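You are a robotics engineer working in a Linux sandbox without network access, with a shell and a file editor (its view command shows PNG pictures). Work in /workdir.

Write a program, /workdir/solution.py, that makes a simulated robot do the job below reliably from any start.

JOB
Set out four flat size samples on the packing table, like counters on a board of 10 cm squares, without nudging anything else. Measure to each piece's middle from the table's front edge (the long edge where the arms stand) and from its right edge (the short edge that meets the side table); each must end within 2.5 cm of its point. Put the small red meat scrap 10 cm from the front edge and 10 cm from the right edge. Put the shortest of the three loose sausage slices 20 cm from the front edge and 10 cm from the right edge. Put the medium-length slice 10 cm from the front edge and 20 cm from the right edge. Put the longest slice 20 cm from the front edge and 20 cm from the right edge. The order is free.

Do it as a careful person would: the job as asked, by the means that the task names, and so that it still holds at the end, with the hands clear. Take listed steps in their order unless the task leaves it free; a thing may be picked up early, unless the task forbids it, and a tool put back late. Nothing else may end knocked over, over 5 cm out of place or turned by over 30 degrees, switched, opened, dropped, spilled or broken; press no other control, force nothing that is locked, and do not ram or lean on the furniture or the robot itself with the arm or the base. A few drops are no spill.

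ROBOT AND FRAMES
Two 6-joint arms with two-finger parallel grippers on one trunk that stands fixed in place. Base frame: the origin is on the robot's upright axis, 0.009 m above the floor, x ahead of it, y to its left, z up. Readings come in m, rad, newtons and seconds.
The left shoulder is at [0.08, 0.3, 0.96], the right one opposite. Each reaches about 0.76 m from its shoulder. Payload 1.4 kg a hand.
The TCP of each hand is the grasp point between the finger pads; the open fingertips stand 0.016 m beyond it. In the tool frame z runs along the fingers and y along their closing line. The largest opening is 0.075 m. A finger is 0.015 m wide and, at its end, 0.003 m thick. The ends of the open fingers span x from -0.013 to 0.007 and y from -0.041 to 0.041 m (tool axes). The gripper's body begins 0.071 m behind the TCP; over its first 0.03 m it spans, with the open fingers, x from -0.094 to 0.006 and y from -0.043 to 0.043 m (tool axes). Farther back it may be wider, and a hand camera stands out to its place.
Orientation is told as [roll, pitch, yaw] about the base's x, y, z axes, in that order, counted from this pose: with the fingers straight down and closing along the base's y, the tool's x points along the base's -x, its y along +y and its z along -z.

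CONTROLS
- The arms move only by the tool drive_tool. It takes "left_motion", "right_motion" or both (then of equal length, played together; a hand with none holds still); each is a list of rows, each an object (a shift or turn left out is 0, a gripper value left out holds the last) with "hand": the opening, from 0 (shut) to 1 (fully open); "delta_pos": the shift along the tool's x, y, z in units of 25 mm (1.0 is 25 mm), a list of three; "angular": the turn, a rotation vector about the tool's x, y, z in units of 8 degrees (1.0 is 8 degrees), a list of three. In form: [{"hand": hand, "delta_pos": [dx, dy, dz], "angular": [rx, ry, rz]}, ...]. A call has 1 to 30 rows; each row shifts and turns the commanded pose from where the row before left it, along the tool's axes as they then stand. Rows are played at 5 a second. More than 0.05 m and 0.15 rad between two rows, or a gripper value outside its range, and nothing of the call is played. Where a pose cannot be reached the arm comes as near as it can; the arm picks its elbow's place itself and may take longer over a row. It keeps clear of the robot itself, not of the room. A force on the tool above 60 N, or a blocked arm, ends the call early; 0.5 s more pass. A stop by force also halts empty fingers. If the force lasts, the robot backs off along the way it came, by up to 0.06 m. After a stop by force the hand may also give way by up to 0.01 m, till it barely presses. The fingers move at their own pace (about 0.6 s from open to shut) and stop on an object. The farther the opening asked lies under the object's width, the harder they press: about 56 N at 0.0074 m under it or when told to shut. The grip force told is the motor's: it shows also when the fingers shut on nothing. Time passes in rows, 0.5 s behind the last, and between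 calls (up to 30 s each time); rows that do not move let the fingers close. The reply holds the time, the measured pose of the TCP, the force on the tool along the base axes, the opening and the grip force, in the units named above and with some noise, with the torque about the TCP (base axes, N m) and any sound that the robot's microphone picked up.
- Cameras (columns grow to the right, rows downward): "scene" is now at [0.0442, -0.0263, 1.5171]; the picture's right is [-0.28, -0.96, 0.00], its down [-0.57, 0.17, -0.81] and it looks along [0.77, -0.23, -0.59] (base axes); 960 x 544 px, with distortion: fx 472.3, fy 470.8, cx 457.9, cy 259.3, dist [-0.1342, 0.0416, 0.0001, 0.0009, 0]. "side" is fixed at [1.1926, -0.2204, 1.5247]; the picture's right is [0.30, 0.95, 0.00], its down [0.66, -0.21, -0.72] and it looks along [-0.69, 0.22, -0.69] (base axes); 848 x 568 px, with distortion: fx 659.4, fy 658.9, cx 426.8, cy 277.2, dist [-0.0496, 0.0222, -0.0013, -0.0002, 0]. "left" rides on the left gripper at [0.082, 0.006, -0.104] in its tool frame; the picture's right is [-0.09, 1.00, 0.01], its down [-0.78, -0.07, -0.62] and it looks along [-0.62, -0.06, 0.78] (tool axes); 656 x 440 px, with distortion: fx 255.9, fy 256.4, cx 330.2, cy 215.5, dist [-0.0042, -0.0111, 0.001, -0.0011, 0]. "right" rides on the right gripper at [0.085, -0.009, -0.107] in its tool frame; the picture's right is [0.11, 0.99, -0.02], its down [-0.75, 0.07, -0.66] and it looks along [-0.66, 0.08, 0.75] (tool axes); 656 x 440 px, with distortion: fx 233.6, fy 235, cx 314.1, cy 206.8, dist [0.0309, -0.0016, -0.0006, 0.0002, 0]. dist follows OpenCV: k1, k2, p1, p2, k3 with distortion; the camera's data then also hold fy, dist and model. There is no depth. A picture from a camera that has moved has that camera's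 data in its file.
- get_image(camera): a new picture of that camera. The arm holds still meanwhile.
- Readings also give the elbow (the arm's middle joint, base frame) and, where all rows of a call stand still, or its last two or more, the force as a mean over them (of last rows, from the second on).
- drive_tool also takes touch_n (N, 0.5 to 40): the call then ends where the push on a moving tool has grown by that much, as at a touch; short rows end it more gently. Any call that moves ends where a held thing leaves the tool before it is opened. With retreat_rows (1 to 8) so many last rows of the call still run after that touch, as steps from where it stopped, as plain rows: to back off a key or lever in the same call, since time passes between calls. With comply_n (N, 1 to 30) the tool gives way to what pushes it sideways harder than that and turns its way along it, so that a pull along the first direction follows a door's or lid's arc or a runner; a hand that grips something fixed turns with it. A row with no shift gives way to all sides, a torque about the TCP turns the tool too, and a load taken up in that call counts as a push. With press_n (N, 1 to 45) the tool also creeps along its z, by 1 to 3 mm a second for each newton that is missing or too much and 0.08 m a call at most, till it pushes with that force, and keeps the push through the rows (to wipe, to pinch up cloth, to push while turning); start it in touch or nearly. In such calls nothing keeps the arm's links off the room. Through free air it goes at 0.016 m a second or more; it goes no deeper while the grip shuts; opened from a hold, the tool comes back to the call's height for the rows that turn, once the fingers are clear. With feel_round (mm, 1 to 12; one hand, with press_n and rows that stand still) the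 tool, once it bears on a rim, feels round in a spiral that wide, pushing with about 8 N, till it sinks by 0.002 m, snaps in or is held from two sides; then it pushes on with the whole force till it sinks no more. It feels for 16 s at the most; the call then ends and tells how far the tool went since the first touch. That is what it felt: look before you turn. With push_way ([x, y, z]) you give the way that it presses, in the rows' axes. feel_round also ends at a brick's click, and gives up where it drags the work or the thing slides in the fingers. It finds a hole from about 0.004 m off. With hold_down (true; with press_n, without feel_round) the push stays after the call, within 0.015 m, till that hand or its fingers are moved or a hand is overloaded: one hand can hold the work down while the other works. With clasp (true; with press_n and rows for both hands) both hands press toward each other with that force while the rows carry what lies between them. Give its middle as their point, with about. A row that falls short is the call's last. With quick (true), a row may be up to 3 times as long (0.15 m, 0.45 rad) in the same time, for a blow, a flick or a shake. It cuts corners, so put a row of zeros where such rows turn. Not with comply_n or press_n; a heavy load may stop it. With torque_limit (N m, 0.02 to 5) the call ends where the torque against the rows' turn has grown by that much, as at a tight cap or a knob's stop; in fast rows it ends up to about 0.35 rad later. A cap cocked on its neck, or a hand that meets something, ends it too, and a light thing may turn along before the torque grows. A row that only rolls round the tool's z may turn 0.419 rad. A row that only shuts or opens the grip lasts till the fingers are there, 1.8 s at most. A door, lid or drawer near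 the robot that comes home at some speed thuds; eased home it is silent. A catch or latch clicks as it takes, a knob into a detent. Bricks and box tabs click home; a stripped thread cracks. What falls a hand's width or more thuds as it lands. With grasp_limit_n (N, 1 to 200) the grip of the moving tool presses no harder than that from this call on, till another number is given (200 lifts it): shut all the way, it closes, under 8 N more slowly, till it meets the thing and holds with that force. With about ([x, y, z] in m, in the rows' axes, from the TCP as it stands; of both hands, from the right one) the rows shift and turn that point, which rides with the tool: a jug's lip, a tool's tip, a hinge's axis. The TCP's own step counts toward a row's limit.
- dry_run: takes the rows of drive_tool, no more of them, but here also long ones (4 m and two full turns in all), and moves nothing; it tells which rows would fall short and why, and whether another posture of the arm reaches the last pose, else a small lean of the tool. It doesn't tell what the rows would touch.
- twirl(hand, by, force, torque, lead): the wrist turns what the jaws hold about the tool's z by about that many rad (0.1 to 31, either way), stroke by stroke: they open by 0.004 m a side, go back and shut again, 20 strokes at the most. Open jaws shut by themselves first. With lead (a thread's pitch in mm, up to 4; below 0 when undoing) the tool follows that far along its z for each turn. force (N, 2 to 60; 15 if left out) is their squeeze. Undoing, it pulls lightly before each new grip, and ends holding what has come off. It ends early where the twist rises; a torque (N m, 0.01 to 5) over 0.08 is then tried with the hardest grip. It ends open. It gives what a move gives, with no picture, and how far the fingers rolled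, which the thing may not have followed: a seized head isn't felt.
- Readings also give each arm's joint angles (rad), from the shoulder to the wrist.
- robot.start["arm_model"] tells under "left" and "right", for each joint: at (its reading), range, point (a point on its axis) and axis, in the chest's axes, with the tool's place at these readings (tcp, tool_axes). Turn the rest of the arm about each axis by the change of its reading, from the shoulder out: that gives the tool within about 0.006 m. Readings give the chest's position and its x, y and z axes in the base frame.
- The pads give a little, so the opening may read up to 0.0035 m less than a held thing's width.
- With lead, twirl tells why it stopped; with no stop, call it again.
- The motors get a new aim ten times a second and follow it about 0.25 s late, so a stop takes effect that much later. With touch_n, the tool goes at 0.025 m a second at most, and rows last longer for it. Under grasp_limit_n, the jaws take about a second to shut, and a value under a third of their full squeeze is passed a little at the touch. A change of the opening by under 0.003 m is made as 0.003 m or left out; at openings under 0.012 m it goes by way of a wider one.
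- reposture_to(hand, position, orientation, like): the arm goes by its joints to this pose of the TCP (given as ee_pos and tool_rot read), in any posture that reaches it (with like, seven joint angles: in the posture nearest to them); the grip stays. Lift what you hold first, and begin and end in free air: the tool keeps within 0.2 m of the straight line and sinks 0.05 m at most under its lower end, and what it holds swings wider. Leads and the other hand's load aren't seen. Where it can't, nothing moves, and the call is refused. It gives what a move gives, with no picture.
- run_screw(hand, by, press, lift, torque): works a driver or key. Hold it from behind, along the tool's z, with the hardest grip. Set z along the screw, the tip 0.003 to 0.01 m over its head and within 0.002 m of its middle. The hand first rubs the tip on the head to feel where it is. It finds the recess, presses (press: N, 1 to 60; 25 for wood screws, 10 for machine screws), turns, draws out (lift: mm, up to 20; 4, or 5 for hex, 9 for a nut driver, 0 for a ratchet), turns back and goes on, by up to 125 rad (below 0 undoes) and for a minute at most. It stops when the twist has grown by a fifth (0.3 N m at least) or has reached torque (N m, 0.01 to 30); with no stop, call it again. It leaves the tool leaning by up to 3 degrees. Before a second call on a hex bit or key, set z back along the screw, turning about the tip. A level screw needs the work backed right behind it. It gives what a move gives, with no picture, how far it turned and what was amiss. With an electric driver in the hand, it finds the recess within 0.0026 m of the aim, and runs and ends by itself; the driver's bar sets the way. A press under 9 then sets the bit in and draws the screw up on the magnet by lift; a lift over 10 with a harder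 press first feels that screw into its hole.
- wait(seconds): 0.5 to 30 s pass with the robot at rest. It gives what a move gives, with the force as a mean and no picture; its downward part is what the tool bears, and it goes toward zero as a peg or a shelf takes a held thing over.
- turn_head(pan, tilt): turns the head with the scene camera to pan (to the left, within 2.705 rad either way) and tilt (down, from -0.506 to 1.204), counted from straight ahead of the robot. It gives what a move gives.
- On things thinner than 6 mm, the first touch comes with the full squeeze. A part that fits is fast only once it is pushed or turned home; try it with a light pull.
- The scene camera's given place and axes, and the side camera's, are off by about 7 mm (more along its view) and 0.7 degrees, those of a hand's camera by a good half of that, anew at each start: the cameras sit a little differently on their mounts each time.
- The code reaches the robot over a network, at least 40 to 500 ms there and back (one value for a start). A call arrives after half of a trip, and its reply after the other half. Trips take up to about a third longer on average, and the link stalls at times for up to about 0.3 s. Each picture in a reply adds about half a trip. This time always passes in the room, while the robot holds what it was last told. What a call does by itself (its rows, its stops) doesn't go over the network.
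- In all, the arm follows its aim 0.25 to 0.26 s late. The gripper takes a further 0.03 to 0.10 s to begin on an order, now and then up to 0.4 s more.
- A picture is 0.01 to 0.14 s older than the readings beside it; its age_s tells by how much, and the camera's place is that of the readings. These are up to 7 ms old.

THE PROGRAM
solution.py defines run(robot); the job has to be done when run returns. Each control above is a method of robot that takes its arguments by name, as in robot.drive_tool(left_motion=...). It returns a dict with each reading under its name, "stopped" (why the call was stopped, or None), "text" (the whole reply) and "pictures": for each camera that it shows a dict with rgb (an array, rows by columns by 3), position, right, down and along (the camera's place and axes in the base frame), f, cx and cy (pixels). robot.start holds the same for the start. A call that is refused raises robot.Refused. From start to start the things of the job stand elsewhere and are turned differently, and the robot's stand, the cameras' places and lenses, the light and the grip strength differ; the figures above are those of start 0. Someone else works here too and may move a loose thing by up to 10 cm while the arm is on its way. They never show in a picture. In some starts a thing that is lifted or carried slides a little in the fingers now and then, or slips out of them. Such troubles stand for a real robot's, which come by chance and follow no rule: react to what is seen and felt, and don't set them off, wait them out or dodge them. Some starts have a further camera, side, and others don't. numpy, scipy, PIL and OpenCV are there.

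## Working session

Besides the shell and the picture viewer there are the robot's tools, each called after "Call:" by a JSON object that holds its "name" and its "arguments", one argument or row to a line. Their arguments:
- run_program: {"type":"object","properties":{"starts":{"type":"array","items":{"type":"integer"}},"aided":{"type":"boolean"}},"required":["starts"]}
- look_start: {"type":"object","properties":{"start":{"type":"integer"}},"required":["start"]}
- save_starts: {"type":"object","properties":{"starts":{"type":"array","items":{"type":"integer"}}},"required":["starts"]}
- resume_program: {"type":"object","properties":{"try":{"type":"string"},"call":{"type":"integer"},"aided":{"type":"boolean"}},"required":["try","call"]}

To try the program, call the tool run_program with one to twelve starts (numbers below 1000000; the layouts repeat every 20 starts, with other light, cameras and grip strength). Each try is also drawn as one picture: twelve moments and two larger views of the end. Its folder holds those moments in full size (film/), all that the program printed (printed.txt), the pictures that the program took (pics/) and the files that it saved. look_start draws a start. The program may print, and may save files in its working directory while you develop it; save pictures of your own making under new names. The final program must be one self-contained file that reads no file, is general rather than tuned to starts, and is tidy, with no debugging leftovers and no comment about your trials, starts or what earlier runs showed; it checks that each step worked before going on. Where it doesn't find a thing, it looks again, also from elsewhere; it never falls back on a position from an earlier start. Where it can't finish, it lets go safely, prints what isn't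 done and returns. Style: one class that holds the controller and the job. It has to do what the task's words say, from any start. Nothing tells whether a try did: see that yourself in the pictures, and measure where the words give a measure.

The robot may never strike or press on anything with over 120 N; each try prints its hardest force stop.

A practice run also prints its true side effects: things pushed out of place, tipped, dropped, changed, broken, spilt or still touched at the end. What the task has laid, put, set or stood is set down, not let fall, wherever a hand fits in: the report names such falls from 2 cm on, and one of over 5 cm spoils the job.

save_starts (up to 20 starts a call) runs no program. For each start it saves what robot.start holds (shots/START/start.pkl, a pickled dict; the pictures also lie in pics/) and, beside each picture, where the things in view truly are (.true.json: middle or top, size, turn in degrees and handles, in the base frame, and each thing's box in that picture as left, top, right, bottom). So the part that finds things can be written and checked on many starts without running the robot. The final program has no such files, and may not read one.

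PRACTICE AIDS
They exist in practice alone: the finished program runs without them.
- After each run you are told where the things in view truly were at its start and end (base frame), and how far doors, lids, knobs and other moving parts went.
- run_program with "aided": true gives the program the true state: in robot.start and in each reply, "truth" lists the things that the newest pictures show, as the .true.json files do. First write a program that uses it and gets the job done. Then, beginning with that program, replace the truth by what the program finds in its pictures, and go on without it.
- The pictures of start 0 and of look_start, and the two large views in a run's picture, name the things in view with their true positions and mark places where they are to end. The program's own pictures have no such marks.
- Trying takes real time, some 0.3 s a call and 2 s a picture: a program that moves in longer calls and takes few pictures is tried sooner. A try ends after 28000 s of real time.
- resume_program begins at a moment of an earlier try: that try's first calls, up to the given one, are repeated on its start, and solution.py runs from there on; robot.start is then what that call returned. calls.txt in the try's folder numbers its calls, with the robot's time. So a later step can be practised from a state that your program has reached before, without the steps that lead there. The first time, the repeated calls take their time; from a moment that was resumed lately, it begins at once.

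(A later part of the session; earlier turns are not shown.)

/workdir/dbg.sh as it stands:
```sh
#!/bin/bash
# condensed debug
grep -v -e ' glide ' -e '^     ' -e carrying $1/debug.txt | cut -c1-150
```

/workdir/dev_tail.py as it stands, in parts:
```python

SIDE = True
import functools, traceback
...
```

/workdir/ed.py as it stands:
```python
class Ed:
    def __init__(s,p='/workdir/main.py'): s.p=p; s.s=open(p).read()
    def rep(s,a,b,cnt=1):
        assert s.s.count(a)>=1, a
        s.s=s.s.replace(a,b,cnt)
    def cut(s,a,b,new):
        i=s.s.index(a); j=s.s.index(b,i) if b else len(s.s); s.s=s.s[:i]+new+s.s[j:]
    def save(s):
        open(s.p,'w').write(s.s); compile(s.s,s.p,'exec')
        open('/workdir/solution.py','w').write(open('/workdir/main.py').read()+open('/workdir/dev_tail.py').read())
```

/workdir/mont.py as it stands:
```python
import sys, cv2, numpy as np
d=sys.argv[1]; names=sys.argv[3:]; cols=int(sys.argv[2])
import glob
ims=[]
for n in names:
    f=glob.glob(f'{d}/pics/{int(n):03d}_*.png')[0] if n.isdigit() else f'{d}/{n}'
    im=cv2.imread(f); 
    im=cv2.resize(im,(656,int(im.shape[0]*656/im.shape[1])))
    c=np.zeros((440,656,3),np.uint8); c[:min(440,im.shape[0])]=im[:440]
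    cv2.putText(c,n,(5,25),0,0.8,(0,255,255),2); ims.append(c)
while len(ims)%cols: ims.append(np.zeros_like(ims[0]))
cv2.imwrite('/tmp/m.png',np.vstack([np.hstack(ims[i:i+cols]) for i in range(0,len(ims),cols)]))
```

```bash
cd /workdir && sed -n 730,1001p main.py
```

```text
        if self.head is None or np.abs(np.subtract(self.head, (pan, tilt))).max() > 0.05:
            self.head = (float(pan), float(min(tilt, 1.15)))
            self.reading = self.robot.turn_head(pan=self.head[0], tilt=self.head[1])
            self.reading = self.robot.wait(seconds=0.5)
        view = as_view(self.robot.get_image(camera="scene")["pictures"]["scene"])
        level(view)
        return view

    def look_at_corner(self, aside):
        """A head picture of the work area, in the table frame, which it sets anew; or None."""
        if self.clutter is None:
            for pan, tilt in ((0, 0.9), (-0.45, 0.85), (0.45, 0.85)):
                frame = find_corner(self.head_view(pan + aside[0], tilt + aside[1]), BENCH_HEIGHT)
                if frame is not None:
                    self.corner, self.axes = frame
                    break
            else:
                return None
        x, y, z = self.corner + self.axes @ [0.18, 0.15, 0] - [0.03, 0, 1.5]
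        view = self.head_view(np.arctan2(y, x) + aside[0], np.arctan2(-z, np.hypot(x, y)) + aside[1])
        frame = find_corner(view, BENCH_HEIGHT)
        if frame is None:
            return None
        self.corner, self.axes = frame
        reframe(view, *frame)
        return view

    def survey(self):
        """Maps the table with the arms parked; looks again from elsewhere for what is missing."""
        self.pieces = {}
        for aside in ((0, 0), (0.3, 0.15), (-0.3, -0.15)):
            view = self.look_at_corner(aside)
            if view is not None:
                found = self.name_pieces(red_patches(view, 0.4 * PIECE_HEIGHT))
                if len(found) >= len(self.pieces):
                    self.pieces, self.clutter = found, find_clutter(view, found.values())
            if len(self.pieces) == len(GOALS):
                return

    def name_pieces(self, patches):
        """Tells the loose pieces from other red things and names them by their lengths."""
        slices = [p for p in patches if p.whole and 0.035 < p.length < 0.14 and 0.014 < p.width < 0.055
                  and p.oval > 0.88]
        slices = sorted(slices, key=lambda p: -p.redness)[:3]
        slices = [p for p in slices if p.redness > 0.65 * slices[0].redness]
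        if not self.sizes and len(slices) == 3:
            self.sizes = dict(zip(SLICES, sorted(p.length for p in slices)))
        found = {}
        for name, size in self.sizes.items():
            alike = [p for p in slices if abs(p.length - size) < 0.1 * size]
            if alike:
                found[name] = min(alike, key=lambda p: abs(p.length - size))
        scraps = [p for p in patches if p.whole and p.length < 0.03 and p.width > 0.004]
        if scraps:
            found[SCRAP] = max(scraps, key=lambda p: p.redness * (1 if p.alone else 0.6))
        for name, piece in found.items():
            piece.firm = name == SCRAP
        return found

    # ------------------------------------------------------------ seeing with a hand

    def hand_view(self, hand):
        """A picture from the hand, in the table frame.

        Each one also refines the camera's place on the hand (by the fingertips) and the hand's
        true attitude (by the room's lines).
        """
        arm = self.arms[hand]
        self.reading = self.robot.wait(seconds=0.5)
        view = as_view(self.robot.get_image(camera=hand)["pictures"][hand])
        tcp, tool = self.read_pose(hand)
        reframe(view, tcp, tool)
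        opening = self.reading[f"{hand}_width"]
        offset = find_camera_offset(view, opening) if opening > 0.04 else None
        if offset is not None:
            if not arm.camera_offsets:
                arm.sightings = []
            arm.camera_offsets.append(offset)
        if arm.camera_offsets:
            view.place = view.place + np.median(arm.camera_offsets, 0)
        for part in hand_parts(opening):
            cv2.fillConvexPoly(view.hidden, cv2.convexHull(project(view, part).astype(np.int32)), 1)

        normals, lengths = line_planes(view)
        arm.lines = arm.lines[-4:] + [(normals, lengths, np.tile(tool.T @ self.axes, (len(lengths), 1, 1)))]
        faded = [(n, w * 0.5 ** age, room) for age, (n, w, room) in enumerate(reversed(arm.lines))]
        twist = square_up(*map(np.concatenate, zip(*faded)), (9, 9, 9))
        if twist is not None:
            arm.twist = twist
        tip, tool = self.tip_pose(hand)
        reframe(view, TIP - tool.T @ tip, tool.T)
        return view

    def sight(self, hand, target, touching=False):
        """Finds the pieces in a hand picture and works out from them where the hand truly is."""
        arm = self.arms[hand]
        view = self.hand_view(hand)
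        patches = red_patches(view, OUTLINE_HEIGHT)
        fade = 0.35 if touching else 0.6
        arm.sightings = [(fade * rows, fade * sums) for rows, sums in arm.sightings]
        seen = False
        for piece in [target] if touching else self.pieces.values():
            matches = [match_outline(piece, patch, view.place) for patch in patches if patch.whole or piece is target]
            matches = [pair for pair in matches if pair and np.linalg.norm(pair[0] - pair[1]) < 0.015 + 2 * arm.doubt]
            if not matches:
                continue
            point, image = min(matches, key=lambda pair: np.linalg.norm(pair[0] - pair[1])) + OUTLINE_HEIGHT * UP
            way = image - view.place
            error = 0.0015 if piece is target else 0.001 + 0.02 * np.linalg.norm(way)
            sideways = (np.eye(3) - np.outer(way, way) / (way @ way)) / error
            arm.sightings.append((sideways, sideways @ (point - view.place + arm.shift)))
            seen |= piece is target
        if not seen:
            raise Setback("it is no longer where it was")
        trust = np.diag([1 / arm.doubt, 1 / arm.doubt, 1 / (0.0001 if touching else arm.doubt / 3)])
        rows, sums = map(np.concatenate, zip(*arm.sightings, (trust, trust @ arm.shift)))
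        shift = np.linalg.lstsq(rows, sums, rcond=None)[0]
        arm.resid = rows @ shift - sums
        if np.abs(rows @ shift - sums).max() > 4:
            arm.doubt = FIRST_DOUBT
            raise Setback("something has been moved")
        arm.shift = shift
        if touching:
            arm.doubt = 0.006

    def check_hold(self, hand, piece):
        """Makes sure that the piece is between the fingertips; gives its heading from the hand's."""
        if piece.firm:
            if self.reading[f"{hand}_width"] < 0.003:
                raise Setback("it is not between the fingers")
            return 0.0
        view = self.hand_view(hand)
        tip = self.tip_pose(hand)[0]
        near = [p for p in red_patches(view, tip[2] + OUTLINE_HEIGHT) if np.linalg.norm(p.cells - tip[:2], axis=1).min() < 0.008]
        if not near:
            raise Setback("it is not between the fingers")
        held = max(near, key=lambda p: len(p.cells))
        self.arms[hand].held = (held.at - tip) @ turn(self.hand_yaw(hand) * UP), held, ((held.cells - tip[:2]) @ level_way(self.hand_yaw(hand))[:2]).min()
        return held.heading - self.hand_yaw(hand)

    # ------------------------------------------------------------ moving

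    def read_pose(self, hand):
        """TCP and tool axes as the motors read them, in the base frame."""
        tool = Rotation.from_euler("xyz", self.reading[f"{hand}_tool_rot"]).as_matrix() @ FINGERS_DOWN
        return np.array(self.reading[f"{hand}_ee_pos"]), tool

    def tip_pose(self, hand):
        """Where the fingertips truly are and the true tool axes, in the table frame."""
        arm = self.arms[hand]
        tcp, tool = self.read_pose(hand)
        tool = self.axes.T @ tool @ arm.twist
        return self.axes.T @ (tcp - self.corner) + tool @ TIP + arm.shift, tool

    def hand_yaw(self, hand):
        closing = self.tip_pose(hand)[1][:, 1]
        return np.arctan2(-closing[0], closing[1])

    def as_read(self, hand, tip, tool):
        """What the motors have to read for a true pose of the fingertips."""
        arm = self.arms[hand]
        return self.corner + (tip - tool @ TIP - arm.shift) @ self.axes.T, self.axes @ tool @ arm.twist.T

    def joints_for(self, hand, tcps, tools):
        return inverse_kinematics(self.arms[hand].model, tcps - self.chest, tools, 0.02)[0]

    def joints(self, hand):
        return np.array(self.reading[f"{hand}_joint angles"])

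    def play(self, hand, rows, **options):
        for first in range(0, len(rows), 30):
            self.reading = self.robot.drive_tool(**{f"{hand}_motion": rows[first:first + 30]}, **options)
            if self.reading["stopped"] or "out of reach" in self.reading["text"]:
                self.arms[hand].command = self.read_pose(hand)
                raise Setback(self.reading["stopped"] or "the arm fell short")

    def jaws(self, hand, opening, force):
        self.play(hand, [{"hand": float(opening / OPENING)}], grasp_limit_n=force)

    def drive(self, hand, path, opening=None, free=True):
        """Follows rows of joint angles, leading each joint by as much as friction holds it back.

        What is still missed after a move through free air is allowed for in the next one.
        """
        arm = self.arms[hand]
        at, led = self.joints(hand), []
        for angles in path:
            way = np.sign(angles - at) * (np.abs(angles - at) > 0.002)
            at = np.where(way, angles, at)
            led.append(angles + way * FRICTION)
        tcps, tools, _ = forward_kinematics(arm.model, np.array(led + [path[-1]]))
        *poses, aim = zip(tcps + self.chest, tools)
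        rows = [] if opening is None else [{"hand": float(opening / OPENING)}]
        for pose in poses:
            for tcp, tool in zip(*between(arm.command, pose, steps_needed(arm.command, pose, 0.045, 0.14))):
                last_tcp, last_tool = arm.command
                rows.append({"delta_pos": (last_tool.T @ (tcp - last_tcp) / 0.025).tolist(),
                             "angular": (np.degrees(turn_vector(last_tool.T @ tool)) / 8).tolist()})
                arm.command = tcp, tool
        self.play(hand, rows)
        tcp, tool = self.read_pose(hand)
        arm.lag = tcp - aim[0]
        if free:
            arm.command = (arm.command[0] + 0.3 * (tcp - aim[0]),
                           turn(0.3 * turn_vector(tool @ aim[1].T)) @ arm.command[1])

    def glide(self, hand, tip, tool, opening=None, stride=0.025, free=True):
        """Moves the fingertips straight to a true pose."""
        self.arms[hand].attitude = tool
        start, end = self.read_pose(hand), self.as_read(hand, tip, tool)
        poses = between(start, end, steps_needed(start, end, stride, 4 * stride))
        self.drive(hand, self.joints_for(hand, *poses), opening, free)

    def settle(self, hand, tip, tool):
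        """Moves the fingertips to a pose, and again while they stand off it."""
        for _ in range(4):
            miss = tip - self.tip_pose(hand)[0]
            if np.linalg.norm(miss[:2]) < 0.0025 and abs(miss[2]) < 0.006:
                return
            self.glide(hand, tip, tool, stride=0.012)

    def rise(self, hand, height, stride=0.006):
        """Lifts the fingertips straight up to about this height."""
        tip, tool = self.tip_pose(hand)[0], self.arms[hand].attitude
        for _ in range(3):
            if self.tip_pose(hand)[0][2] < height - 0.004:
                self.glide(hand, np.r_[tip[:2], height], tool, stride=stride)

    def touch_down(self, hand, tip, tool):
        """Lowers the fingertips in short steps until they stop following, and leaves them pressing lightly."""
        arm = self.arms[hand]
        for depth in np.arange(0.002, 0.035, 0.003):
            before = self.tip_pose(hand)[0][2]
            self.glide(hand, tip - depth * UP, tool, stride=0.005, free=False)
            height = self.tip_pose(hand)[0][2]
            if before - height < 0.001 and height + depth > 0.005:
                if height > 0.004 + arm.doubt:
                    arm.doubt = FIRST_DOUBT
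                    raise Setback("the fingers met something above the table")
                arm.shift = arm.shift - height * UP
                return
        raise Setback("the table was not felt")

    def swing(self, hand, tcp, tool, opening=None):
        """Moves through free air to a pose as read, all joints turning evenly."""
        start, end = self.joints(hand), self.joints_for(hand, tcp[None], tool[None])[0]
        count = max(steps_needed(self.read_pose(hand), (tcp, tool), 0.03, 0.1), int(np.abs(end - start).max() / 0.15))
        self.drive(hand, np.linspace(start, end, count + 1)[1:], opening)

    def folded(self, hand, bearing):
        """The pose with the arm drawn in and the hand high, facing the given way."""
        base = (self.chest + self.arms[hand].model["point"][0]) * [1, 1, 0]
        return base + 0.26 * level_way(bearing) + (BENCH_HEIGHT + 0.17) * UP, attitude(bearing, np.radians(15))

    def bearing(self, hand, tcp):
        way = tcp - self.chest - self.arms[hand].model["point"][0]
        return np.arctan2(way[1], way[0])

    def reach_out(self, hand, tip, tool, opening):
        """From the parked pose: turns toward the place first, then stretches out to it."""
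        tcp, tool = self.as_read(hand, tip, tool)
        self.swing(hand, *self.folded(hand, self.bearing(hand, tcp)), opening)
        self.swing(hand, tcp, tool)

    def park(self, hand):
        """Draws the lifted arm in and turns it aside, out of the head's view."""
        self.swing(hand, *self.folded(hand, self.bearing(hand, self.read_pose(hand)[0])))
        self.swing(hand, *self.folded(hand, HANDS[hand] * np.radians(55)))


def run(robot):
    SampleLayout(robot).run()
```

```bash
cd /workdir && ./dbg.sh runs/012_start0 | head -120
```

```text
 13.5 #10 survey corner [ 400.5 -403.4  850. ] 
 13.5 #10 plan_grip right cost 0.6 yaw -45 tilt 30 open 37 tip [196.2 195.5   0. ] to [100. 100.]
 21.8 #14 sight shift [-1.3 -7.   0.8] twist [ 3.4  0.9 -0.5] n 3 res 0.9 cam 2 tip [151.8 230.7  77.8]
 21.8 #14 plan_grip right cost 0.4 yaw -50 tilt 27 open 36 tip [196.2 195.9   0. ] to [100. 100.]
 25.1 #17 sight shift [-2.2 -5.1  1.1] twist [ 3.4  0.9 -0.5] n 6 res 1.0 cam 2 tip [172.1 221.2  37.2]
 30.2 #21 touch_down shift [-2.2 -5.1  1.8] tip [197.3 197.3   0. ] lag [1.  1.4 7.3] w 36.0 f 0.0 tilt 27 roll 0.3
 31.2 #23 sight shift [-4.5 -3.1  1.8] twist [ 3.1  0.9 -0.9] n 7 res 0.4 cam 2 tip [195.1 199.3   0.1]
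 33.0 #24 jaws tip [195.4 198.9   0.3] lag [1.  1.4 7.3] w 18.6 f 0.0 tilt 27 roll 0.5
 34.4 #25 jaws tip [195.2 198.4   0.1] lag [1.  1.4 7.3] w 8.5 f 6.5 tilt 27 roll 0.3
 34.4 #25 check_hold 0.0085 6.5
 34.4 #25 plan_release [ 97.8 102.5   0. ] yaw -49
 35.6 #26 check_hold 0.0084 6.0
 38.6 #27 check_hold 0.0084 6.0
 41.8 #30 touch_down shift [-4.5 -3.1  4.4] tip [ 97.  103.7   0. ] lag [-0.7  1.2  5.4] w 8.4 f 7.0 tilt 27 roll -0.2
 41.8 #30 check_hold 0.0084 7.0
 42.7 #31 jaws tip [ 99.5 104.1   0.6] lag [-0.7  1.2  5.4] w 16.4 f 0.1 tilt 27 roll 0.4
 43.5 #32 jaws tip [102.5 105.8   0.9] lag [-0.7  1.2  5.4] w 30.3 f 0.0 tilt 27 roll 1.1
 51.3 #37 survey corner [ 401.2 -402.4  850. ] 
 51.3 #37 plan_grip right cost 1.9 yaw -25 tilt 42 open 75 tip [275.6 188.8   0. ] to [100. 200.]
 59.6 #41 sight shift [-1.5 -2.7  4.3] twist [ 2.2  2.  -0.5] n 2 res 1.1 cam 3 tip [224.5 216.4  76. ]
 59.6 #41 plan_grip right cost 1.6 yaw -20 tilt 39 open 75 tip [275.3 188.8   0. ] to [100. 200.]
 62.4 #44 sight shift [-2.4 -0.2  3.6] twist [ 2.   2.2 -0.5] n 4 res 1.0 cam 4 tip [243.7 201.7  40. ]
 69.4 #49 touch_down shift [-2.4 -0.2 -2.3] tip [275.7 191.2   0. ] lag [ 0.3  2.4 16.8] w 75.0 f 0.0 tilt 40 roll 0.1
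  !! sight Setback('it is no longer where it was')
 79.5 #56 survey corner [ 401.2 -402.6  850. ] 
 79.5 #56 plan_grip right cost 1.6 yaw -20 tilt 39 open 75 tip [275.3 188.8   0. ] to [100. 200.]
 87.5 #60 sight shift [ 4.6 -3.  -1.3] twist [3.  2.6 0.4] n 2 res 1.2 cam 6 tip [229.5 208.6  74.6]
 87.5 #60 plan_grip right cost 1.3 yaw -25 tilt 39 open 75 tip [275.4 188.9   0. ] to [100. 200.]
 90.3 #63 sight shift [ 5.  -1.3 -2. ] twist [2.7 2.4 0. ] n 4 res 0.8 cam 7 tip [246.7 204.5  36.3]
 94.5 #66 touch_down shift [ 5.  -1.3 -3. ] tip [274.8 189.7   0. ] lag [-0.7  0.8  6. ] w 74.9 f 0.1 tilt 39 roll 0.1
 95.6 #68 sight shift [ 3.8 -0.8 -3. ] twist [ 2.3  2.4 -0.1] n 5 res 0.3 cam 8 tip [273.6 190.2  -0.1]
100.8 #69 jaws tip [275.2 191.8  -0.4] lag [-0.7  0.8  6. ] w 13.4 f 2.5 tilt 40 roll 0.4
101.9 #71 check_hold [-3.3  3.4  0.1] 35x10 near -18 head 8 
101.9 #72 plan_release [ 99.2 202.    0. ] yaw -68
105.0 #75 check_hold [ -4.4  -3.4 -13.6] 44x10 near -32 head 8 
110.2 #79 check_hold [-11.4  -3.7 -14.8] 44x10 near -36 head 2 
116.0 #86 touch_down shift [ 3.8 -0.8  7.9] tip [100.3 202.    0. ] lag [1.1 0.  6.1] w 13.7 f 1.4 tilt 39 roll 0.1
117.1 #88 check_hold [-9.4  2.9 -0.4] 66x8 near -39 head 8 
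118.6 #90 jaws tip [100.3 200.7   1.6] lag [1.1 0.  6.1] w 21.8 f 0.5 tilt 43 roll -0.6
119.6 #91 jaws tip [100.2 200.9   1.6] lag [1.1 0.  6.1] w 42.8 f 0.1 tilt 43 roll -0.6
131.6 #99 survey corner [ 400.5 -401.7  850. ] 
131.6 #99 plan_grip right cost 1.4 yaw -45 tilt 42 open 55 tip [273.8  79.6   0. ] to [200. 100.]
139.2 #103 sight shift [-4.4  4.9  6.3] twist [4.2 1.8 0. ] n 1 res 1.4 cam 9 tip [223.  130.5  71.2]
139.2 #103 plan_grip right cost 1.3 yaw -40 tilt 39 open 58 tip [273.5  79.8   0. ] to [200. 100.]
142.1 #106 sight shift [-7.9  7.5  5.3] twist [3.1 2.4 0.2] n 2 res 0.8 cam 10 tip [244.6 102.8  38.7]
147.8 #110 touch_down shift [-7.9  7.5 -2.4] tip [271.2  80.8   0. ] lag [-2.3  1.1 15.7] w 58.6 f 0.0 tilt 39 roll -0.0
148.9 #112 sight shift [-5.2  4.6 -2.4] twist [3.  2.6 0.2] n 3 res 0.7 cam 10 tip [273.9  77.9   0.1]
  !! jaws Setback('stopped in row 1 (right hand): the held thing left the tool; the commanded pose is now the measured one')
155.5 #115 touch_down shift [-5.2  4.6 -3.9] tip [280.2  78.1   0. ] lag [ 1.7 -0.6  6.5] w 10.8 f 0.8 tilt 40 roll 0.5
156.4 #116 jaws tip [280.8  79.    0.1] lag [ 1.7 -0.6  6.5] w 18.7 f 0.0 tilt 40 roll 0.6
158.3 #117 jaws tip [281.5  80.3   2.8] lag [ 1.7 -0.6  6.5] w 35.8 f 0.0 tilt 40 roll 0.8
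173.6 #129 survey corner [ 401.4 -402.6  850. ] 
173.6 #129 plan_grip right cost 0.2 yaw -70 tilt 6 open 56 tip [103.8 190.1   0. ] to [100. 200.]
  !! sight Setback('it is no longer where it was')
198.2 #144 survey corner [ 402.4 -403.7  850. ] 
198.2 #144 plan_grip right cost 0.9 yaw -35 tilt 39 open 49 tip [276.6  81.6   0. ] to [200. 100.]
205.9 #148 sight shift [ 3.3 -1.9 -2.5] twist [2.6 2.5 0.2] n 1 res 1.4 cam 12 tip [239.7 109.7  75.6]
205.9 #148 plan_grip right cost 0.8 yaw -30 tilt 36 open 52 tip [276.2  81.7   0. ] to [200. 100.]
208.6 #151 sight shift [ 3.  -0.1 -2.7] twist [2.  2.7 0.1] n 2 res 0.8 cam 13 tip [248.3  97.9  39.6]
214.0 #155 touch_down shift [ 3.  -0.1 -2.5] tip [275.3  82.6   0. ] lag [-1.   0.9  7.7] w 52.7 f 0.1 tilt 36 roll 0.2
215.1 #157 sight shift [-0.4  2.1 -2.5] twist [2.5 3.1 0.5] n 3 res 0.6 cam 13 tip [271.8  84.7   0.2]
218.9 #158 jaws tip [272.9  84.1  -0. ] lag [-1.   0.9  7.7] w 9.2 f 3.0 tilt 36 roll 0.1
219.9 #160 check_hold [-5.6  1.9  0. ] 40x14 near -24 head -6 
219.9 #161 plan_release [195.4 102.8   0. ] yaw -31
224.4 #165 touch_down shift [-0.4  2.1 -1.5] tip [268.   84.4   0. ] lag [-1.2  0.2  7.1] w 8.9 f 1.1 tilt 36 roll 0.0
225.4 #166 jaws tip [266.7  81.8  -0.1] lag [-1.2  0.2  7.1] w 16.7 f 0.2 tilt 36 roll -0.5
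226.4 #167 jaws tip [262.9  78.3   0.1] lag [-1.2  0.2  7.1] w 31.4 f 0.2 tilt 36 roll -1.7
242.8 #180 survey corner [ 402.2 -403.7  850. ] 
242.8 #180 plan_grip right cost 1.0 yaw 15 tilt 39 open 75 tip [258.7 296.8   0. ] to [200. 200.]
251.2 #184 sight shift [ 8.5 -5.9 -0.9] twist [1.6 3.  0. ] n 1 res 1.5 cam 13 tip [209.9 272.7  77.6]
251.2 #184 plan_grip right cost 0.6 yaw 5 tilt 36 open 68 tip [258.3 297.    0. ] to [200. 200.]
254.3 #187 sight shift [10.  -8.1 -0.4] twist [ 0.5  2.9 -0.5] n 2 res 0.7 cam 14 tip [227.4 293.7  41.7]
259.6 #191 touch_down shift [10.  -8.1 -3.5] tip [255.6 297.3   0. ] lag [-2.6  0.2  8.1] w 67.8 f 0.0 tilt 36 roll 0.2
260.7 #193 sight shift [ 7.8 -4.8 -3.5] twist [ 0.4  3.2 -0.4] n 3 res 0.9 cam 15 tip [253.4 300.3  -0.3]
265.1 #194 jaws tip [257.  302.1   0.1] lag [-2.6  0.2  8.1] w 16.2 f 2.6 tilt 36 roll 0.6
266.1 #196 check_hold [-19.1   1.   -0.2] 65x29 near -48 head -1 
266.1 #197 plan_release [195.4 199.6   0. ] yaw 5
269.5 #201 check_hold [-19.7   0.6 -13.4] 65x27 near -49 head -0 
273.5 #205 check_hold [-23.1  -2.  -13.2] 65x21 near -50 head -4 
278.7 #211 touch_down shift [ 7.8 -4.8 -0.4] tip [197.3 202.7   0. ] lag [1.7 3.1 7.8] w 16.2 f 1.9 tilt 37 roll 0.1
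279.8 #213 check_hold [-21.6  -0.9  -0.2] 64x25 near -49 head -5 
281.1 #215 jaws tip [197.3 204.1   0.4] lag [1.7 3.1 7.8] w 24.1 f 0.0 tilt 37 roll 0.7
282.5 #216 jaws tip [197.  208.6   2.1] lag [1.7 3.1 7.8] w 48.1 f 0.0 tilt 37 roll 1.4
295.8 #226 survey corner [ 401.9 -401.5  850. ] 
295.8 #226 plan_grip right cost 8.2 yaw 15 tilt 18 open 56 tip [175.6 211.    0. ] to [200. 100.]
303.3 #230 sight shift [10.8  5.5  0.8] twist [0.6 3.4 1.8] n 3 res 1.7 cam 16 tip [124.3 207.3  76.9]
303.3 #230 plan_grip right cost 8.2 yaw 15 tilt 18 open 56 tip [175.6 211.    0. ] to [200. 100.]
306.1 #233 sight shift [11.4  8.2  1.3] twist [0.4 3.4 1.9] n 4 res 1.1 cam 17 tip [144.6 206.   38.6]
311.1 #237 touch_down shift [11.4  8.2  2.9] tip [176.2 212.8   0. ] lag [0.5 1.7 6.5] w 56.2 f 0.1 tilt 18 roll 0.1
312.1 #239 sight shift [10.7  7.8  2.9] twist [0.4 3.7 2.5] n 5 res 0.4 cam 17 tip [175.3 212.2  -0.3]
  !! jaws Setback('stopped in row 1 (right hand): the held thing left the tool; the commanded pose is now the measured one')
319.4 #243 touch_down shift [10.7  7.8  4.3] tip [176.5 213.9   0. ] lag [1.4 0.8 6.6] w 9.5 f 3.6 tilt 19 roll 0.0
320.4 #244 jaws tip [177.1 211.1   0.4] lag [1.4 0.8 6.6] w 17.6 f 0.6 tilt 19 roll -0.5
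321.4 #245 jaws tip [178.9 204.7   1. ] lag [1.4 0.8 6.6] w 32.4 f 0.1 tilt 19 roll -1.9
337.7 #258 survey corner [ 401.1 -403.1  850. ] 
337.7 #258 plan_grip None
337.7 #258 plan_grip right cost 0.7 yaw -75 tilt 15 open 48 tip [104.6 189.1   0. ] to [180.  70.]
  !! sight Setback('it is no longer where it was')
363.1 #273 survey corner [ 402.2 -403.6  850. ] 
363.1 #273 plan_grip None
363.1 #273 plan_grip right cost 0.8 yaw -70 tilt 27 open 49 tip [104.5 187.6   0. ] to [180.  70.]
  !! sight Setback('it is no longer where it was')
388.5 #288 survey corner [ 401. -404.  850.] 
388.5 #288 plan_grip None
388.5 #288 plan_grip right cost 0.8 yaw -70 tilt 27 open 48 tip [104.8 187.9   0. ] to [180.  70.]
  !! sight Setback('it is no longer where it was')
413.7 #303 survey corner [ 402.2 -403.4  850. ] 
413.7 #303 plan_grip None
413.7 #303 plan_grip right cost 0.7 yaw -70 tilt 24 open 49 tip [104.1 188.    0. ] to [180.  70.]
  !! sight Setback('it is no longer where it was')
438.8 #318 survey corner [ 401.7 -403.1  850. ] 
438.8 #318 plan_grip None
438.8 #318 plan_grip right cost 0.8 yaw -70 tilt 27 open 48 tip [104.6 187.5   0. ] to [180.  70.]
  !! sight Setback('it is no longer where it was')
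464.1 #333 survey corner [ 401.1 -403.8  850. ] 
464.1 #333 plan_grip None
464.1 #333 plan_grip right cost 0.8 yaw -70 tilt 9 open 49 tip [104.1 190.4   0. ] to [180.  70.]
  !! sight Setback('it is no longer where it was')
489.1 #348 survey corner [ 402.7 -403.9  850. ] 
489.1 #348 plan_grip None
```

```bash
cd /workdir && grep -A4 ' survey ' runs/012_start0/debug.txt | grep -v -e plan_grip -e glide -e '^--' | head -48 | cut -c1-110; sed -i 's/^SIDE = True/SIDE = True\nMOST_MOVES = 5/' dev_tail.py && python3 -c "
from ed import Ed
Ed().save()"
```

```text
 13.5 #10 survey corner [ 400.5 -403.4  850. ] 
     shortest slice [274.9  79. ] 55x24 h115 oval 0.98 red 0.72 
     medium slice [276.1 188.4] 85x34 h127 oval 0.98 red 0.73 
     longest slice [260.8 297.2] 95x39 h175 oval 0.97 red 0.64 
     meat scrap [197.9 193.8] 13x10 h117 oval 0.98 red 0.46
 51.3 #37 survey corner [ 401.2 -402.4  850. ] 
     shortest slice [275.4  78.8] 55x24 h115 oval 0.99 red 0.72 
     medium slice [276.5 188.4] 85x34 h127 oval 0.98 red 0.73 
     longest slice [260.2 297.5] 98x39 h175 oval 0.97 red 0.63 
     meat scrap [108.8 100.8] 14x8 h129 oval 0.99 red 0.50
 79.5 #56 survey corner [ 401.2 -402.6  850. ] 
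     shortest slice [275.4  78.8] 55x23 h115 oval 0.98 red 0.72 
     medium slice [276.6 188.3] 85x33 h127 oval 0.98 red 0.73 
     longest slice [260.4 297.4] 98x39 h175 oval 0.97 red 0.63 
     meat scrap [108.6 100.9] 14x8 h136 oval 0.99 red 0.50
131.6 #99 survey corner [ 400.5 -401.7  850. ] 
     shortest slice [274.5  78.9] 55x23 h114 oval 0.98 red 0.72 
     medium slice [105.5 184.9] 88x30 h107 oval 0.93 red 0.75 
     longest slice [105.5 184.9] 88x30 h107 oval 0.93 red 0.75 
     meat scrap [108.5 100.6] 15x8 h131 oval 0.99 red 0.48
173.6 #129 survey corner [ 401.4 -402.6  850. ] 
     shortest slice [276.9  81.3] 60x20 h133 oval 0.96 red 0.77 
     medium slice [105.6 185.2] 88x30 h107 oval 0.93 red 0.75 
     longest slice [260.  297.3] 98x39 h174 oval 0.97 red 0.64 
     meat scrap [108.5 101. ] 14x8 h131 oval 0.98 red 0.53
198.2 #144 survey corner [ 402.4 -403.7  850. ] 
     shortest slice [277.7  80.8] 60x20 h133 oval 0.95 red 0.75 
     medium slice [105.6 185.2] 88x30 h107 oval 0.93 red 0.74 
     longest slice [260.4 297.6] 99x39 h175 oval 0.97 red 0.64 
     meat scrap [108.6 100.9] 13x9 h127 oval 0.98 red 0.50
242.8 #180 survey corner [ 402.2 -403.7  850. ] 
     medium slice [105.5 184.9] 88x30 h107 oval 0.93 red 0.76 
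     longest slice [260.  297.2] 99x39 h175 oval 0.97 red 0.64 
     meat scrap [108.  100.6] 14x8 h132 oval 1.00 red 0.50
295.8 #226 survey corner [ 401.9 -401.5  850. ] 
     shortest slice [179.4 212. ] 51x19 h166 oval 0.91 red 0.67 
     medium slice [105.8 185. ] 88x30 h107 oval 0.93 red 0.76 
     longest slice [105.8 185. ] 88x30 h107 oval 0.93 red 0.76 
     meat scrap [108.9 100.8] 15x8 h132 oval 0.97 red 0.45
337.7 #258 survey corner [ 401.1 -403.1  850. ] 
     medium slice [105.6 185. ] 88x30 h107 oval 0.93 red 0.75 
     longest slice [105.6 185. ] 88x30 h107 oval 0.93 red 0.75 
     meat scrap [108.5 100.6] 13x8 h128 oval 0.97 red 0.51
363.1 #273 survey corner [ 402.2 -403.6  850. ] 
     medium slice [105.4 185. ] 88x30 h107 oval 0.93 red 0.74 
     longest slice [105.4 185. ] 88x30 h107 oval 0.93 red 0.74 
     meat scrap [108.2 100.6] 14x8 h131 oval 0.98 red 0.50
388.5 #288 survey corner [ 401. -404.  850.] 
```

Call:
{"name": "run_program", "arguments": {
  "starts": [0]
}}

```text
start 0: the program ran to its end; ended at 199 s after 147 calls; force stops 0; side effects: none; picture: runs/013_start0/film.png
truly, at the start (base frame, m): sausage scrap middle [0.599, -0.213, 0.844], turned 113.0 degrees; packing table top [0.822, 0.59, 0.841], turned -90.0 degrees; loose sausage slice middle [0.675, -0.329, 0.844]; loose sausage slice middle [0.677, -0.219, 0.845]; loose sausage slice middle [0.656, -0.109, 0.846]; slice of the part-filled pouch middle [0.497, -0.069, 0.853]; slice of the part-filled pouch middle [0.504, -0.061, 0.846]; slice of the part-filled pouch middle [0.523, -0.054, 0.853]; part-filled pouch middle [0.516, -0.026, 0.853]; slice of the part-filled pouch middle [0.525, -0.035, 0.846]; slice of the part-filled pouch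 middle [0.542, -0.032, 0.853]; slice of the part-filled pouch middle [0.548, -0.012, 0.846]; slice of the part-filled pouch middle [0.56, -0.009, 0.853]; top pouch of the fan middle [0.596, 0.494, 0.844]; lower pouch of the fan middle [0.599, 0.491, 0.842]; lower pouch of the fan middle [0.612, 0.476, 0.843]
truly, at the end (base frame, m): sausage scrap middle [0.502, -0.303, 0.844], turned 154.0 degrees; packing table top [0.822, 0.59, 0.841], turned -90.0 degrees; loose sausage slice middle [0.677, -0.329, 0.845]; loose sausage slice middle [0.506, -0.217, 0.846]; loose sausage slice middle [0.656, -0.109, 0.846]; top pouch of the fan middle [0.596, 0.494, 0.844]; lower pouch of the fan middle [0.599, 0.491, 0.842]; lower pouch of the fan middle [0.61, 0.484, 0.843]; lower pouch of the fan middle [0.612, 0.476, 0.843]; lower pouch of the fan middle [0.613, 0.475, 0.842]
truly, parts that move: kitchen scale tare button slides from 0 (shut) to 2 (open) mm: -0 at the start, -0 to -0 on the way, -0 at the end
Setback with the meat scrap: stopped in row 1 (right hand): the held thing left the tool; the commanded pose is now the measured one.
Setback with the medium slice: it is no longer where it was.
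Setback with the shortest slice: stopped in row 1 (right hand): the held thing left the tool; the commanded pose is now the measured one.
The meat scrap lies 0.4 cm from its point.
The medium slice lies 1.4 cm from its point.
Not done: the shortest slice lies 8.0 cm from its point.
Not done: the longest slice lies 11.5 cm from its point.
```

```bash
cd /workdir && ./dbg.sh runs/013_start0 | cut -c1-130; ls runs/013_start0/pics/*.png | xargs -n1 basename | tr '\n' ' '; grep -n "left the tool" runs/013_start0/drive.txt | cut -c1-400
```

```text
 13.6 #10 survey corner [ 403.4 -402.8  850. ] 
 13.6 #10 plan_grip right cost 0.6 yaw -40 tilt 30 open 36 tip [197.  195.9   0. ] to [100. 100.]
 21.8 #14 sight shift [ 4.2 -7.4  1.2] twist [ 2.6  1.  -0.7] n 3 res 0.5 cam 2 tip [154.8 227.3  76.4]
 21.8 #14 plan_grip right cost 0.4 yaw -45 tilt 27 open 36 tip [196.9 196.3   0. ] to [100. 100.]
 24.9 #17 sight shift [ 3.7 -4.9  1.4] twist [ 3.2  1.1 -0.3] n 5 res 0.7 cam 2 tip [173.4 220.7  40.6]
 30.8 #22 touch_down shift [ 3.7 -4.9  2.2] tip [196.6 197.7   0. ] lag [-0.5  1.4  7.1] w 36.0 f 0.8 tilt 27 roll 0.3
 31.8 #24 sight shift [ 2.6 -2.8  2.2] twist [ 3.2  1.2 -0.3] n 6 res 0.4 cam 2 tip [195.4 199.6  -0.3]
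 33.6 #25 jaws tip [196.4 199.4  -0.2] lag [-0.5  1.4  7.1] w 18.0 f 0.5 tilt 27 roll 0.6
  !! jaws Setback('stopped in row 1 (right hand): the held thing left the tool; the commanded pose is now the measured one')
 37.5 #28 touch_down shift [ 2.6 -2.8  1.8] tip [198.2 199.3   0. ] lag [ 0.7 -0.2  5.4] w 0.0 f 0.0 tilt 27 roll 0.2
 38.5 #29 jaws tip [196.4 197.8  -0.3] lag [ 0.7 -0.2  5.4] w 8.0 f 0.1 tilt 27 roll -0.3
 39.4 #30 jaws tip [194.4 196.7  -0.4] lag [ 0.7 -0.2  5.4] w 11.9 f 0.1 tilt 27 roll -0.6
 47.8 #35 survey corner [ 401.9 -403.4  850. ] 
 47.8 #35 plan_grip right cost 0.7 yaw -10 tilt 27 open 35 tip [225.6 178.5   0. ] to [100. 100.]
 55.9 #39 sight shift [ 0.3 -3.5  1. ] twist [ 2.1  1.2 -1.4] n 4 res 1.5 cam 3 tip [165.1 187.   76.3]
 55.9 #39 plan_grip right cost 0.7 yaw -10 tilt 27 open 35 tip [225.6 178.5   0. ] to [100. 100.]
 59.4 #42 sight shift [ 3.3 -1.6  0.8] twist [2.  3.1 1.1] n 7 res 0.9 cam 3 tip [197.2 185.7  41.4]
 63.4 #45 touch_down shift [ 3.3 -1.6 -0.1] tip [223.6 178.6   0. ] lag [-1.8  0.1  5.8] w 34.9 f 0.0 tilt 27 roll -0.1
 64.5 #47 sight shift [ 2.  -1.1 -0.1] twist [2.4 3.4 1.6] n 8 res 0.4 cam 3 tip [222.3 179.   -0. ]
 66.3 #48 jaws tip [225.7 179.4   0.8] lag [-1.8  0.1  5.8] w 17.0 f 0.0 tilt 27 roll 0.3
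 67.5 #49 jaws tip [225.3 179.8  -0.1] lag [-1.8  0.1  5.8] w 8.6 f 45.4 tilt 27 roll -0.0
 67.5 #49 check_hold 0.0086 45.4
 67.5 #49 plan_release [ 96.7 100.6   0. ] yaw -11
 68.7 #50 check_hold 0.0074 38.5
 71.9 #51 check_hold 0.0073 38.1
 75.0 #54 touch_down shift [ 2.  -1.1  2.3] tip [ 97.1 101.    0. ] lag [0.4 0.5 5.6] w 7.3 f 37.8 tilt 27 roll -0.1
 75.0 #54 check_hold 0.0073 37.8
 76.0 #55 jaws tip [ 97.7 103.    0.1] lag [0.4 0.5 5.6] w 15.2 f 0.0 tilt 27 roll 0.2
 76.9 #56 jaws tip [ 98.3 108.8   0.6] lag [0.4 0.5 5.6] w 28.1 f 0.0 tilt 27 roll 1.4
 84.0 #61 survey corner [ 402.1 -403.3  850. ] 
 84.0 #61 plan_grip right cost 1.3 yaw -25 tilt 39 open 75 tip [275.5 188.8   0. ] to [100. 200.]
 92.1 #65 sight shift [ 1.6 -5.3  2.4] twist [ 1.6  2.2 -0.7] n 2 res 0.7 cam 4 tip [219.7 211.   73.3]
 92.1 #65 plan_grip right cost 1.6 yaw -20 tilt 39 open 75 tip [275.4 188.7   0. ] to [100. 200.]
 94.9 #68 sight shift [ 0.6 -2.3  2. ] twist [ 1.7  2.3 -0.8] n 4 res 1.2 cam 5 tip [242.7 202.6  37.8]
 99.3 #71 touch_down shift [ 0.6 -2.3 -2.8] tip [274.3 189.7   0. ] lag [-1.2  1.1  9.7] w 74.6 f 0.1 tilt 39 roll -0.2
  !! sight Setback('it is no longer where it was')
110.0 #79 survey corner [ 401.7 -402.8  850. ] 
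110.0 #79 plan_grip right cost 1.6 yaw -20 tilt 39 open 75 tip [275.3 188.7   0. ] to [100. 200.]
117.8 #83 sight shift [ 6.9 -4.  -1.9] twist [3.2 2.7 0.5] n 2 res 1.0 cam 7 tip [224.6 208.6  75.4]
117.8 #83 plan_grip right cost 1.3 yaw -25 tilt 39 open 75 tip [275.3 188.8   0. ] to [100. 200.]
120.7 #86 sight shift [ 6.6 -2.7 -2.1] twist [ 2.   2.2 -0.5] n 4 res 0.5 cam 8 tip [247.2 205.9  38.6]
124.9 #89 touch_down shift [ 6.6 -2.7 -3.1] tip [274.1 190.4   0. ] lag [-1.2  1.6  6. ] w 74.6 f 0.1 tilt 39 roll -0.0
126.0 #91 sight shift [ 3.7 -0.9 -3.1] twist [ 2.6  2.4 -0. ] n 5 res 0.7 cam 9 tip [271.  192.1  -0.1]
131.3 #92 jaws tip [275.4 189.6   0.3] lag [-1.2  1.6  6. ] w 13.5 f 0.4 tilt 39 roll -0.0
132.3 #94 check_hold [-8.5  3.2 -0.1] 48x10 near -29 head 6 
132.3 #95 plan_release [ 98.1 205.    0. ] yaw -69
135.0 #98 check_hold [ -7.8  -0.4 -14.2] 50x17 near -33 head 4 
140.4 #102 check_hold [ -7.5   3.4 -15. ] 64x8 near -34 head 8 
146.4 #109 touch_down shift [ 3.7 -0.9  8. ] tip [ 99.7 203.8   0. ] lag [ 1.6 -1.1  5.9] w 13.4 f 1.6 tilt 39 roll 0.1
147.5 #111 check_hold [-11.1   3.1  -0.4] 65x8 near -40 head 9 
149.2 #113 jaws tip [ 99.6 202.5   1.5] lag [ 1.6 -1.1  5.9] w 21.5 f 0.2 tilt 43 roll -0.6
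150.2 #114 jaws tip [ 99.2 202.4   1.5] lag [ 1.6 -1.1  5.9] w 41.5 f 0.0 tilt 43 roll -0.8
162.1 #122 survey corner [ 401.6 -402.6  850. ] 
162.1 #122 plan_grip right cost 1.4 yaw -45 tilt 42 open 55 tip [274.4  80.2   0. ] to [200. 100.]
169.9 #126 sight shift [-4.1  5.1  6.4] twist [ 4.   1.9 -0. ] n 1 res 1.3 cam 10 tip [222.3 133.   74.3]
169.9 #126 plan_grip right cost 1.3 yaw -40 tilt 39 open 58 tip [274.1  80.4   0. ] to [200. 100.]
172.8 #129 sight shift [-7.4  7.4  5.5] twist [3.  2.4 0. ] n 2 res 0.7 cam 11 tip [245.8 101.7  39.3]
178.6 #133 touch_down shift [-7.4  7.4 -2.5] tip [273.2  81.9   0. ] lag [-0.9  1.5 16. ] w 58.3 f 0.0 tilt 39 roll 0.0
179.7 #135 sight shift [-4.6  4.6 -2.5] twist [3.  2.6 0.1] n 3 res 0.7 cam 11 tip [275.9  79.1   0.1]
  !! jaws Setback('stopped in row 1 (right hand): the held thing left the tool; the commanded pose is now the measured one')
186.2 #138 touch_down shift [-4.6  4.6 -4.4] tip [281.6  79.7   0. ] lag [ 2.  -0.4  6.9] w 10.8 f 0.6 tilt 40 roll 0.4
187.1 #139 jaws tip [279.5  77.8  -0.2] lag [ 2.  -0.4  6.9] w 18.6 f 0.1 tilt 40 roll -0.4
188.1 #140 jaws tip [275.   73.8  -0.2] lag [ 2.  -0.4  6.9] w 35.4 f 0.1 tilt 39 roll -1.4
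199.1 #147 survey corner [ 402.3 -403.   850. ] 
000_left.png 000_right.png 000_scene.png 000_side.png 009_scene.png 012_scene.png 017_right.png 020_right.png 029_right.png 042_scene.png 047_right.png 050_right.png 056_right.png 074_scene.png 079_right.png 082_right.png 088_right.png 096_scene.png 101_right.png 104_right.png 110_right.png 114_right.png 115_side.png 118_right.png 119_side.png 123_right.png 124_side.png 133_right.png 134_side.png 142_scene.png 145_scene.png 149_right.png 153_right.png 159_right.png 173_scene.png 14:26 1 35.7 [0.5998, -0.2022, 0.8656] [0.068, -0.499, -0.803] [1.0, 1.2, -0.5] 0.0001 0.0 ['stopped in row 1 (right hand): the held thing left the tool; the commanded pose is now the measured one']
81:136 1 184.4 [0.6826, -0.3272, 0.8719] [0.063, -0.742, -0.712] [1.0, 0.6, 0.5] 0.0108 0.6 ['stopped in row 1 (right hand): the held thing left the tool; the commanded pose is now the measured one']
```

```bash
cd /workdir && python3 mont.py runs/013_start0 3 29 88 110 114 118 123 133 159 56
```

```text
(no output)
```

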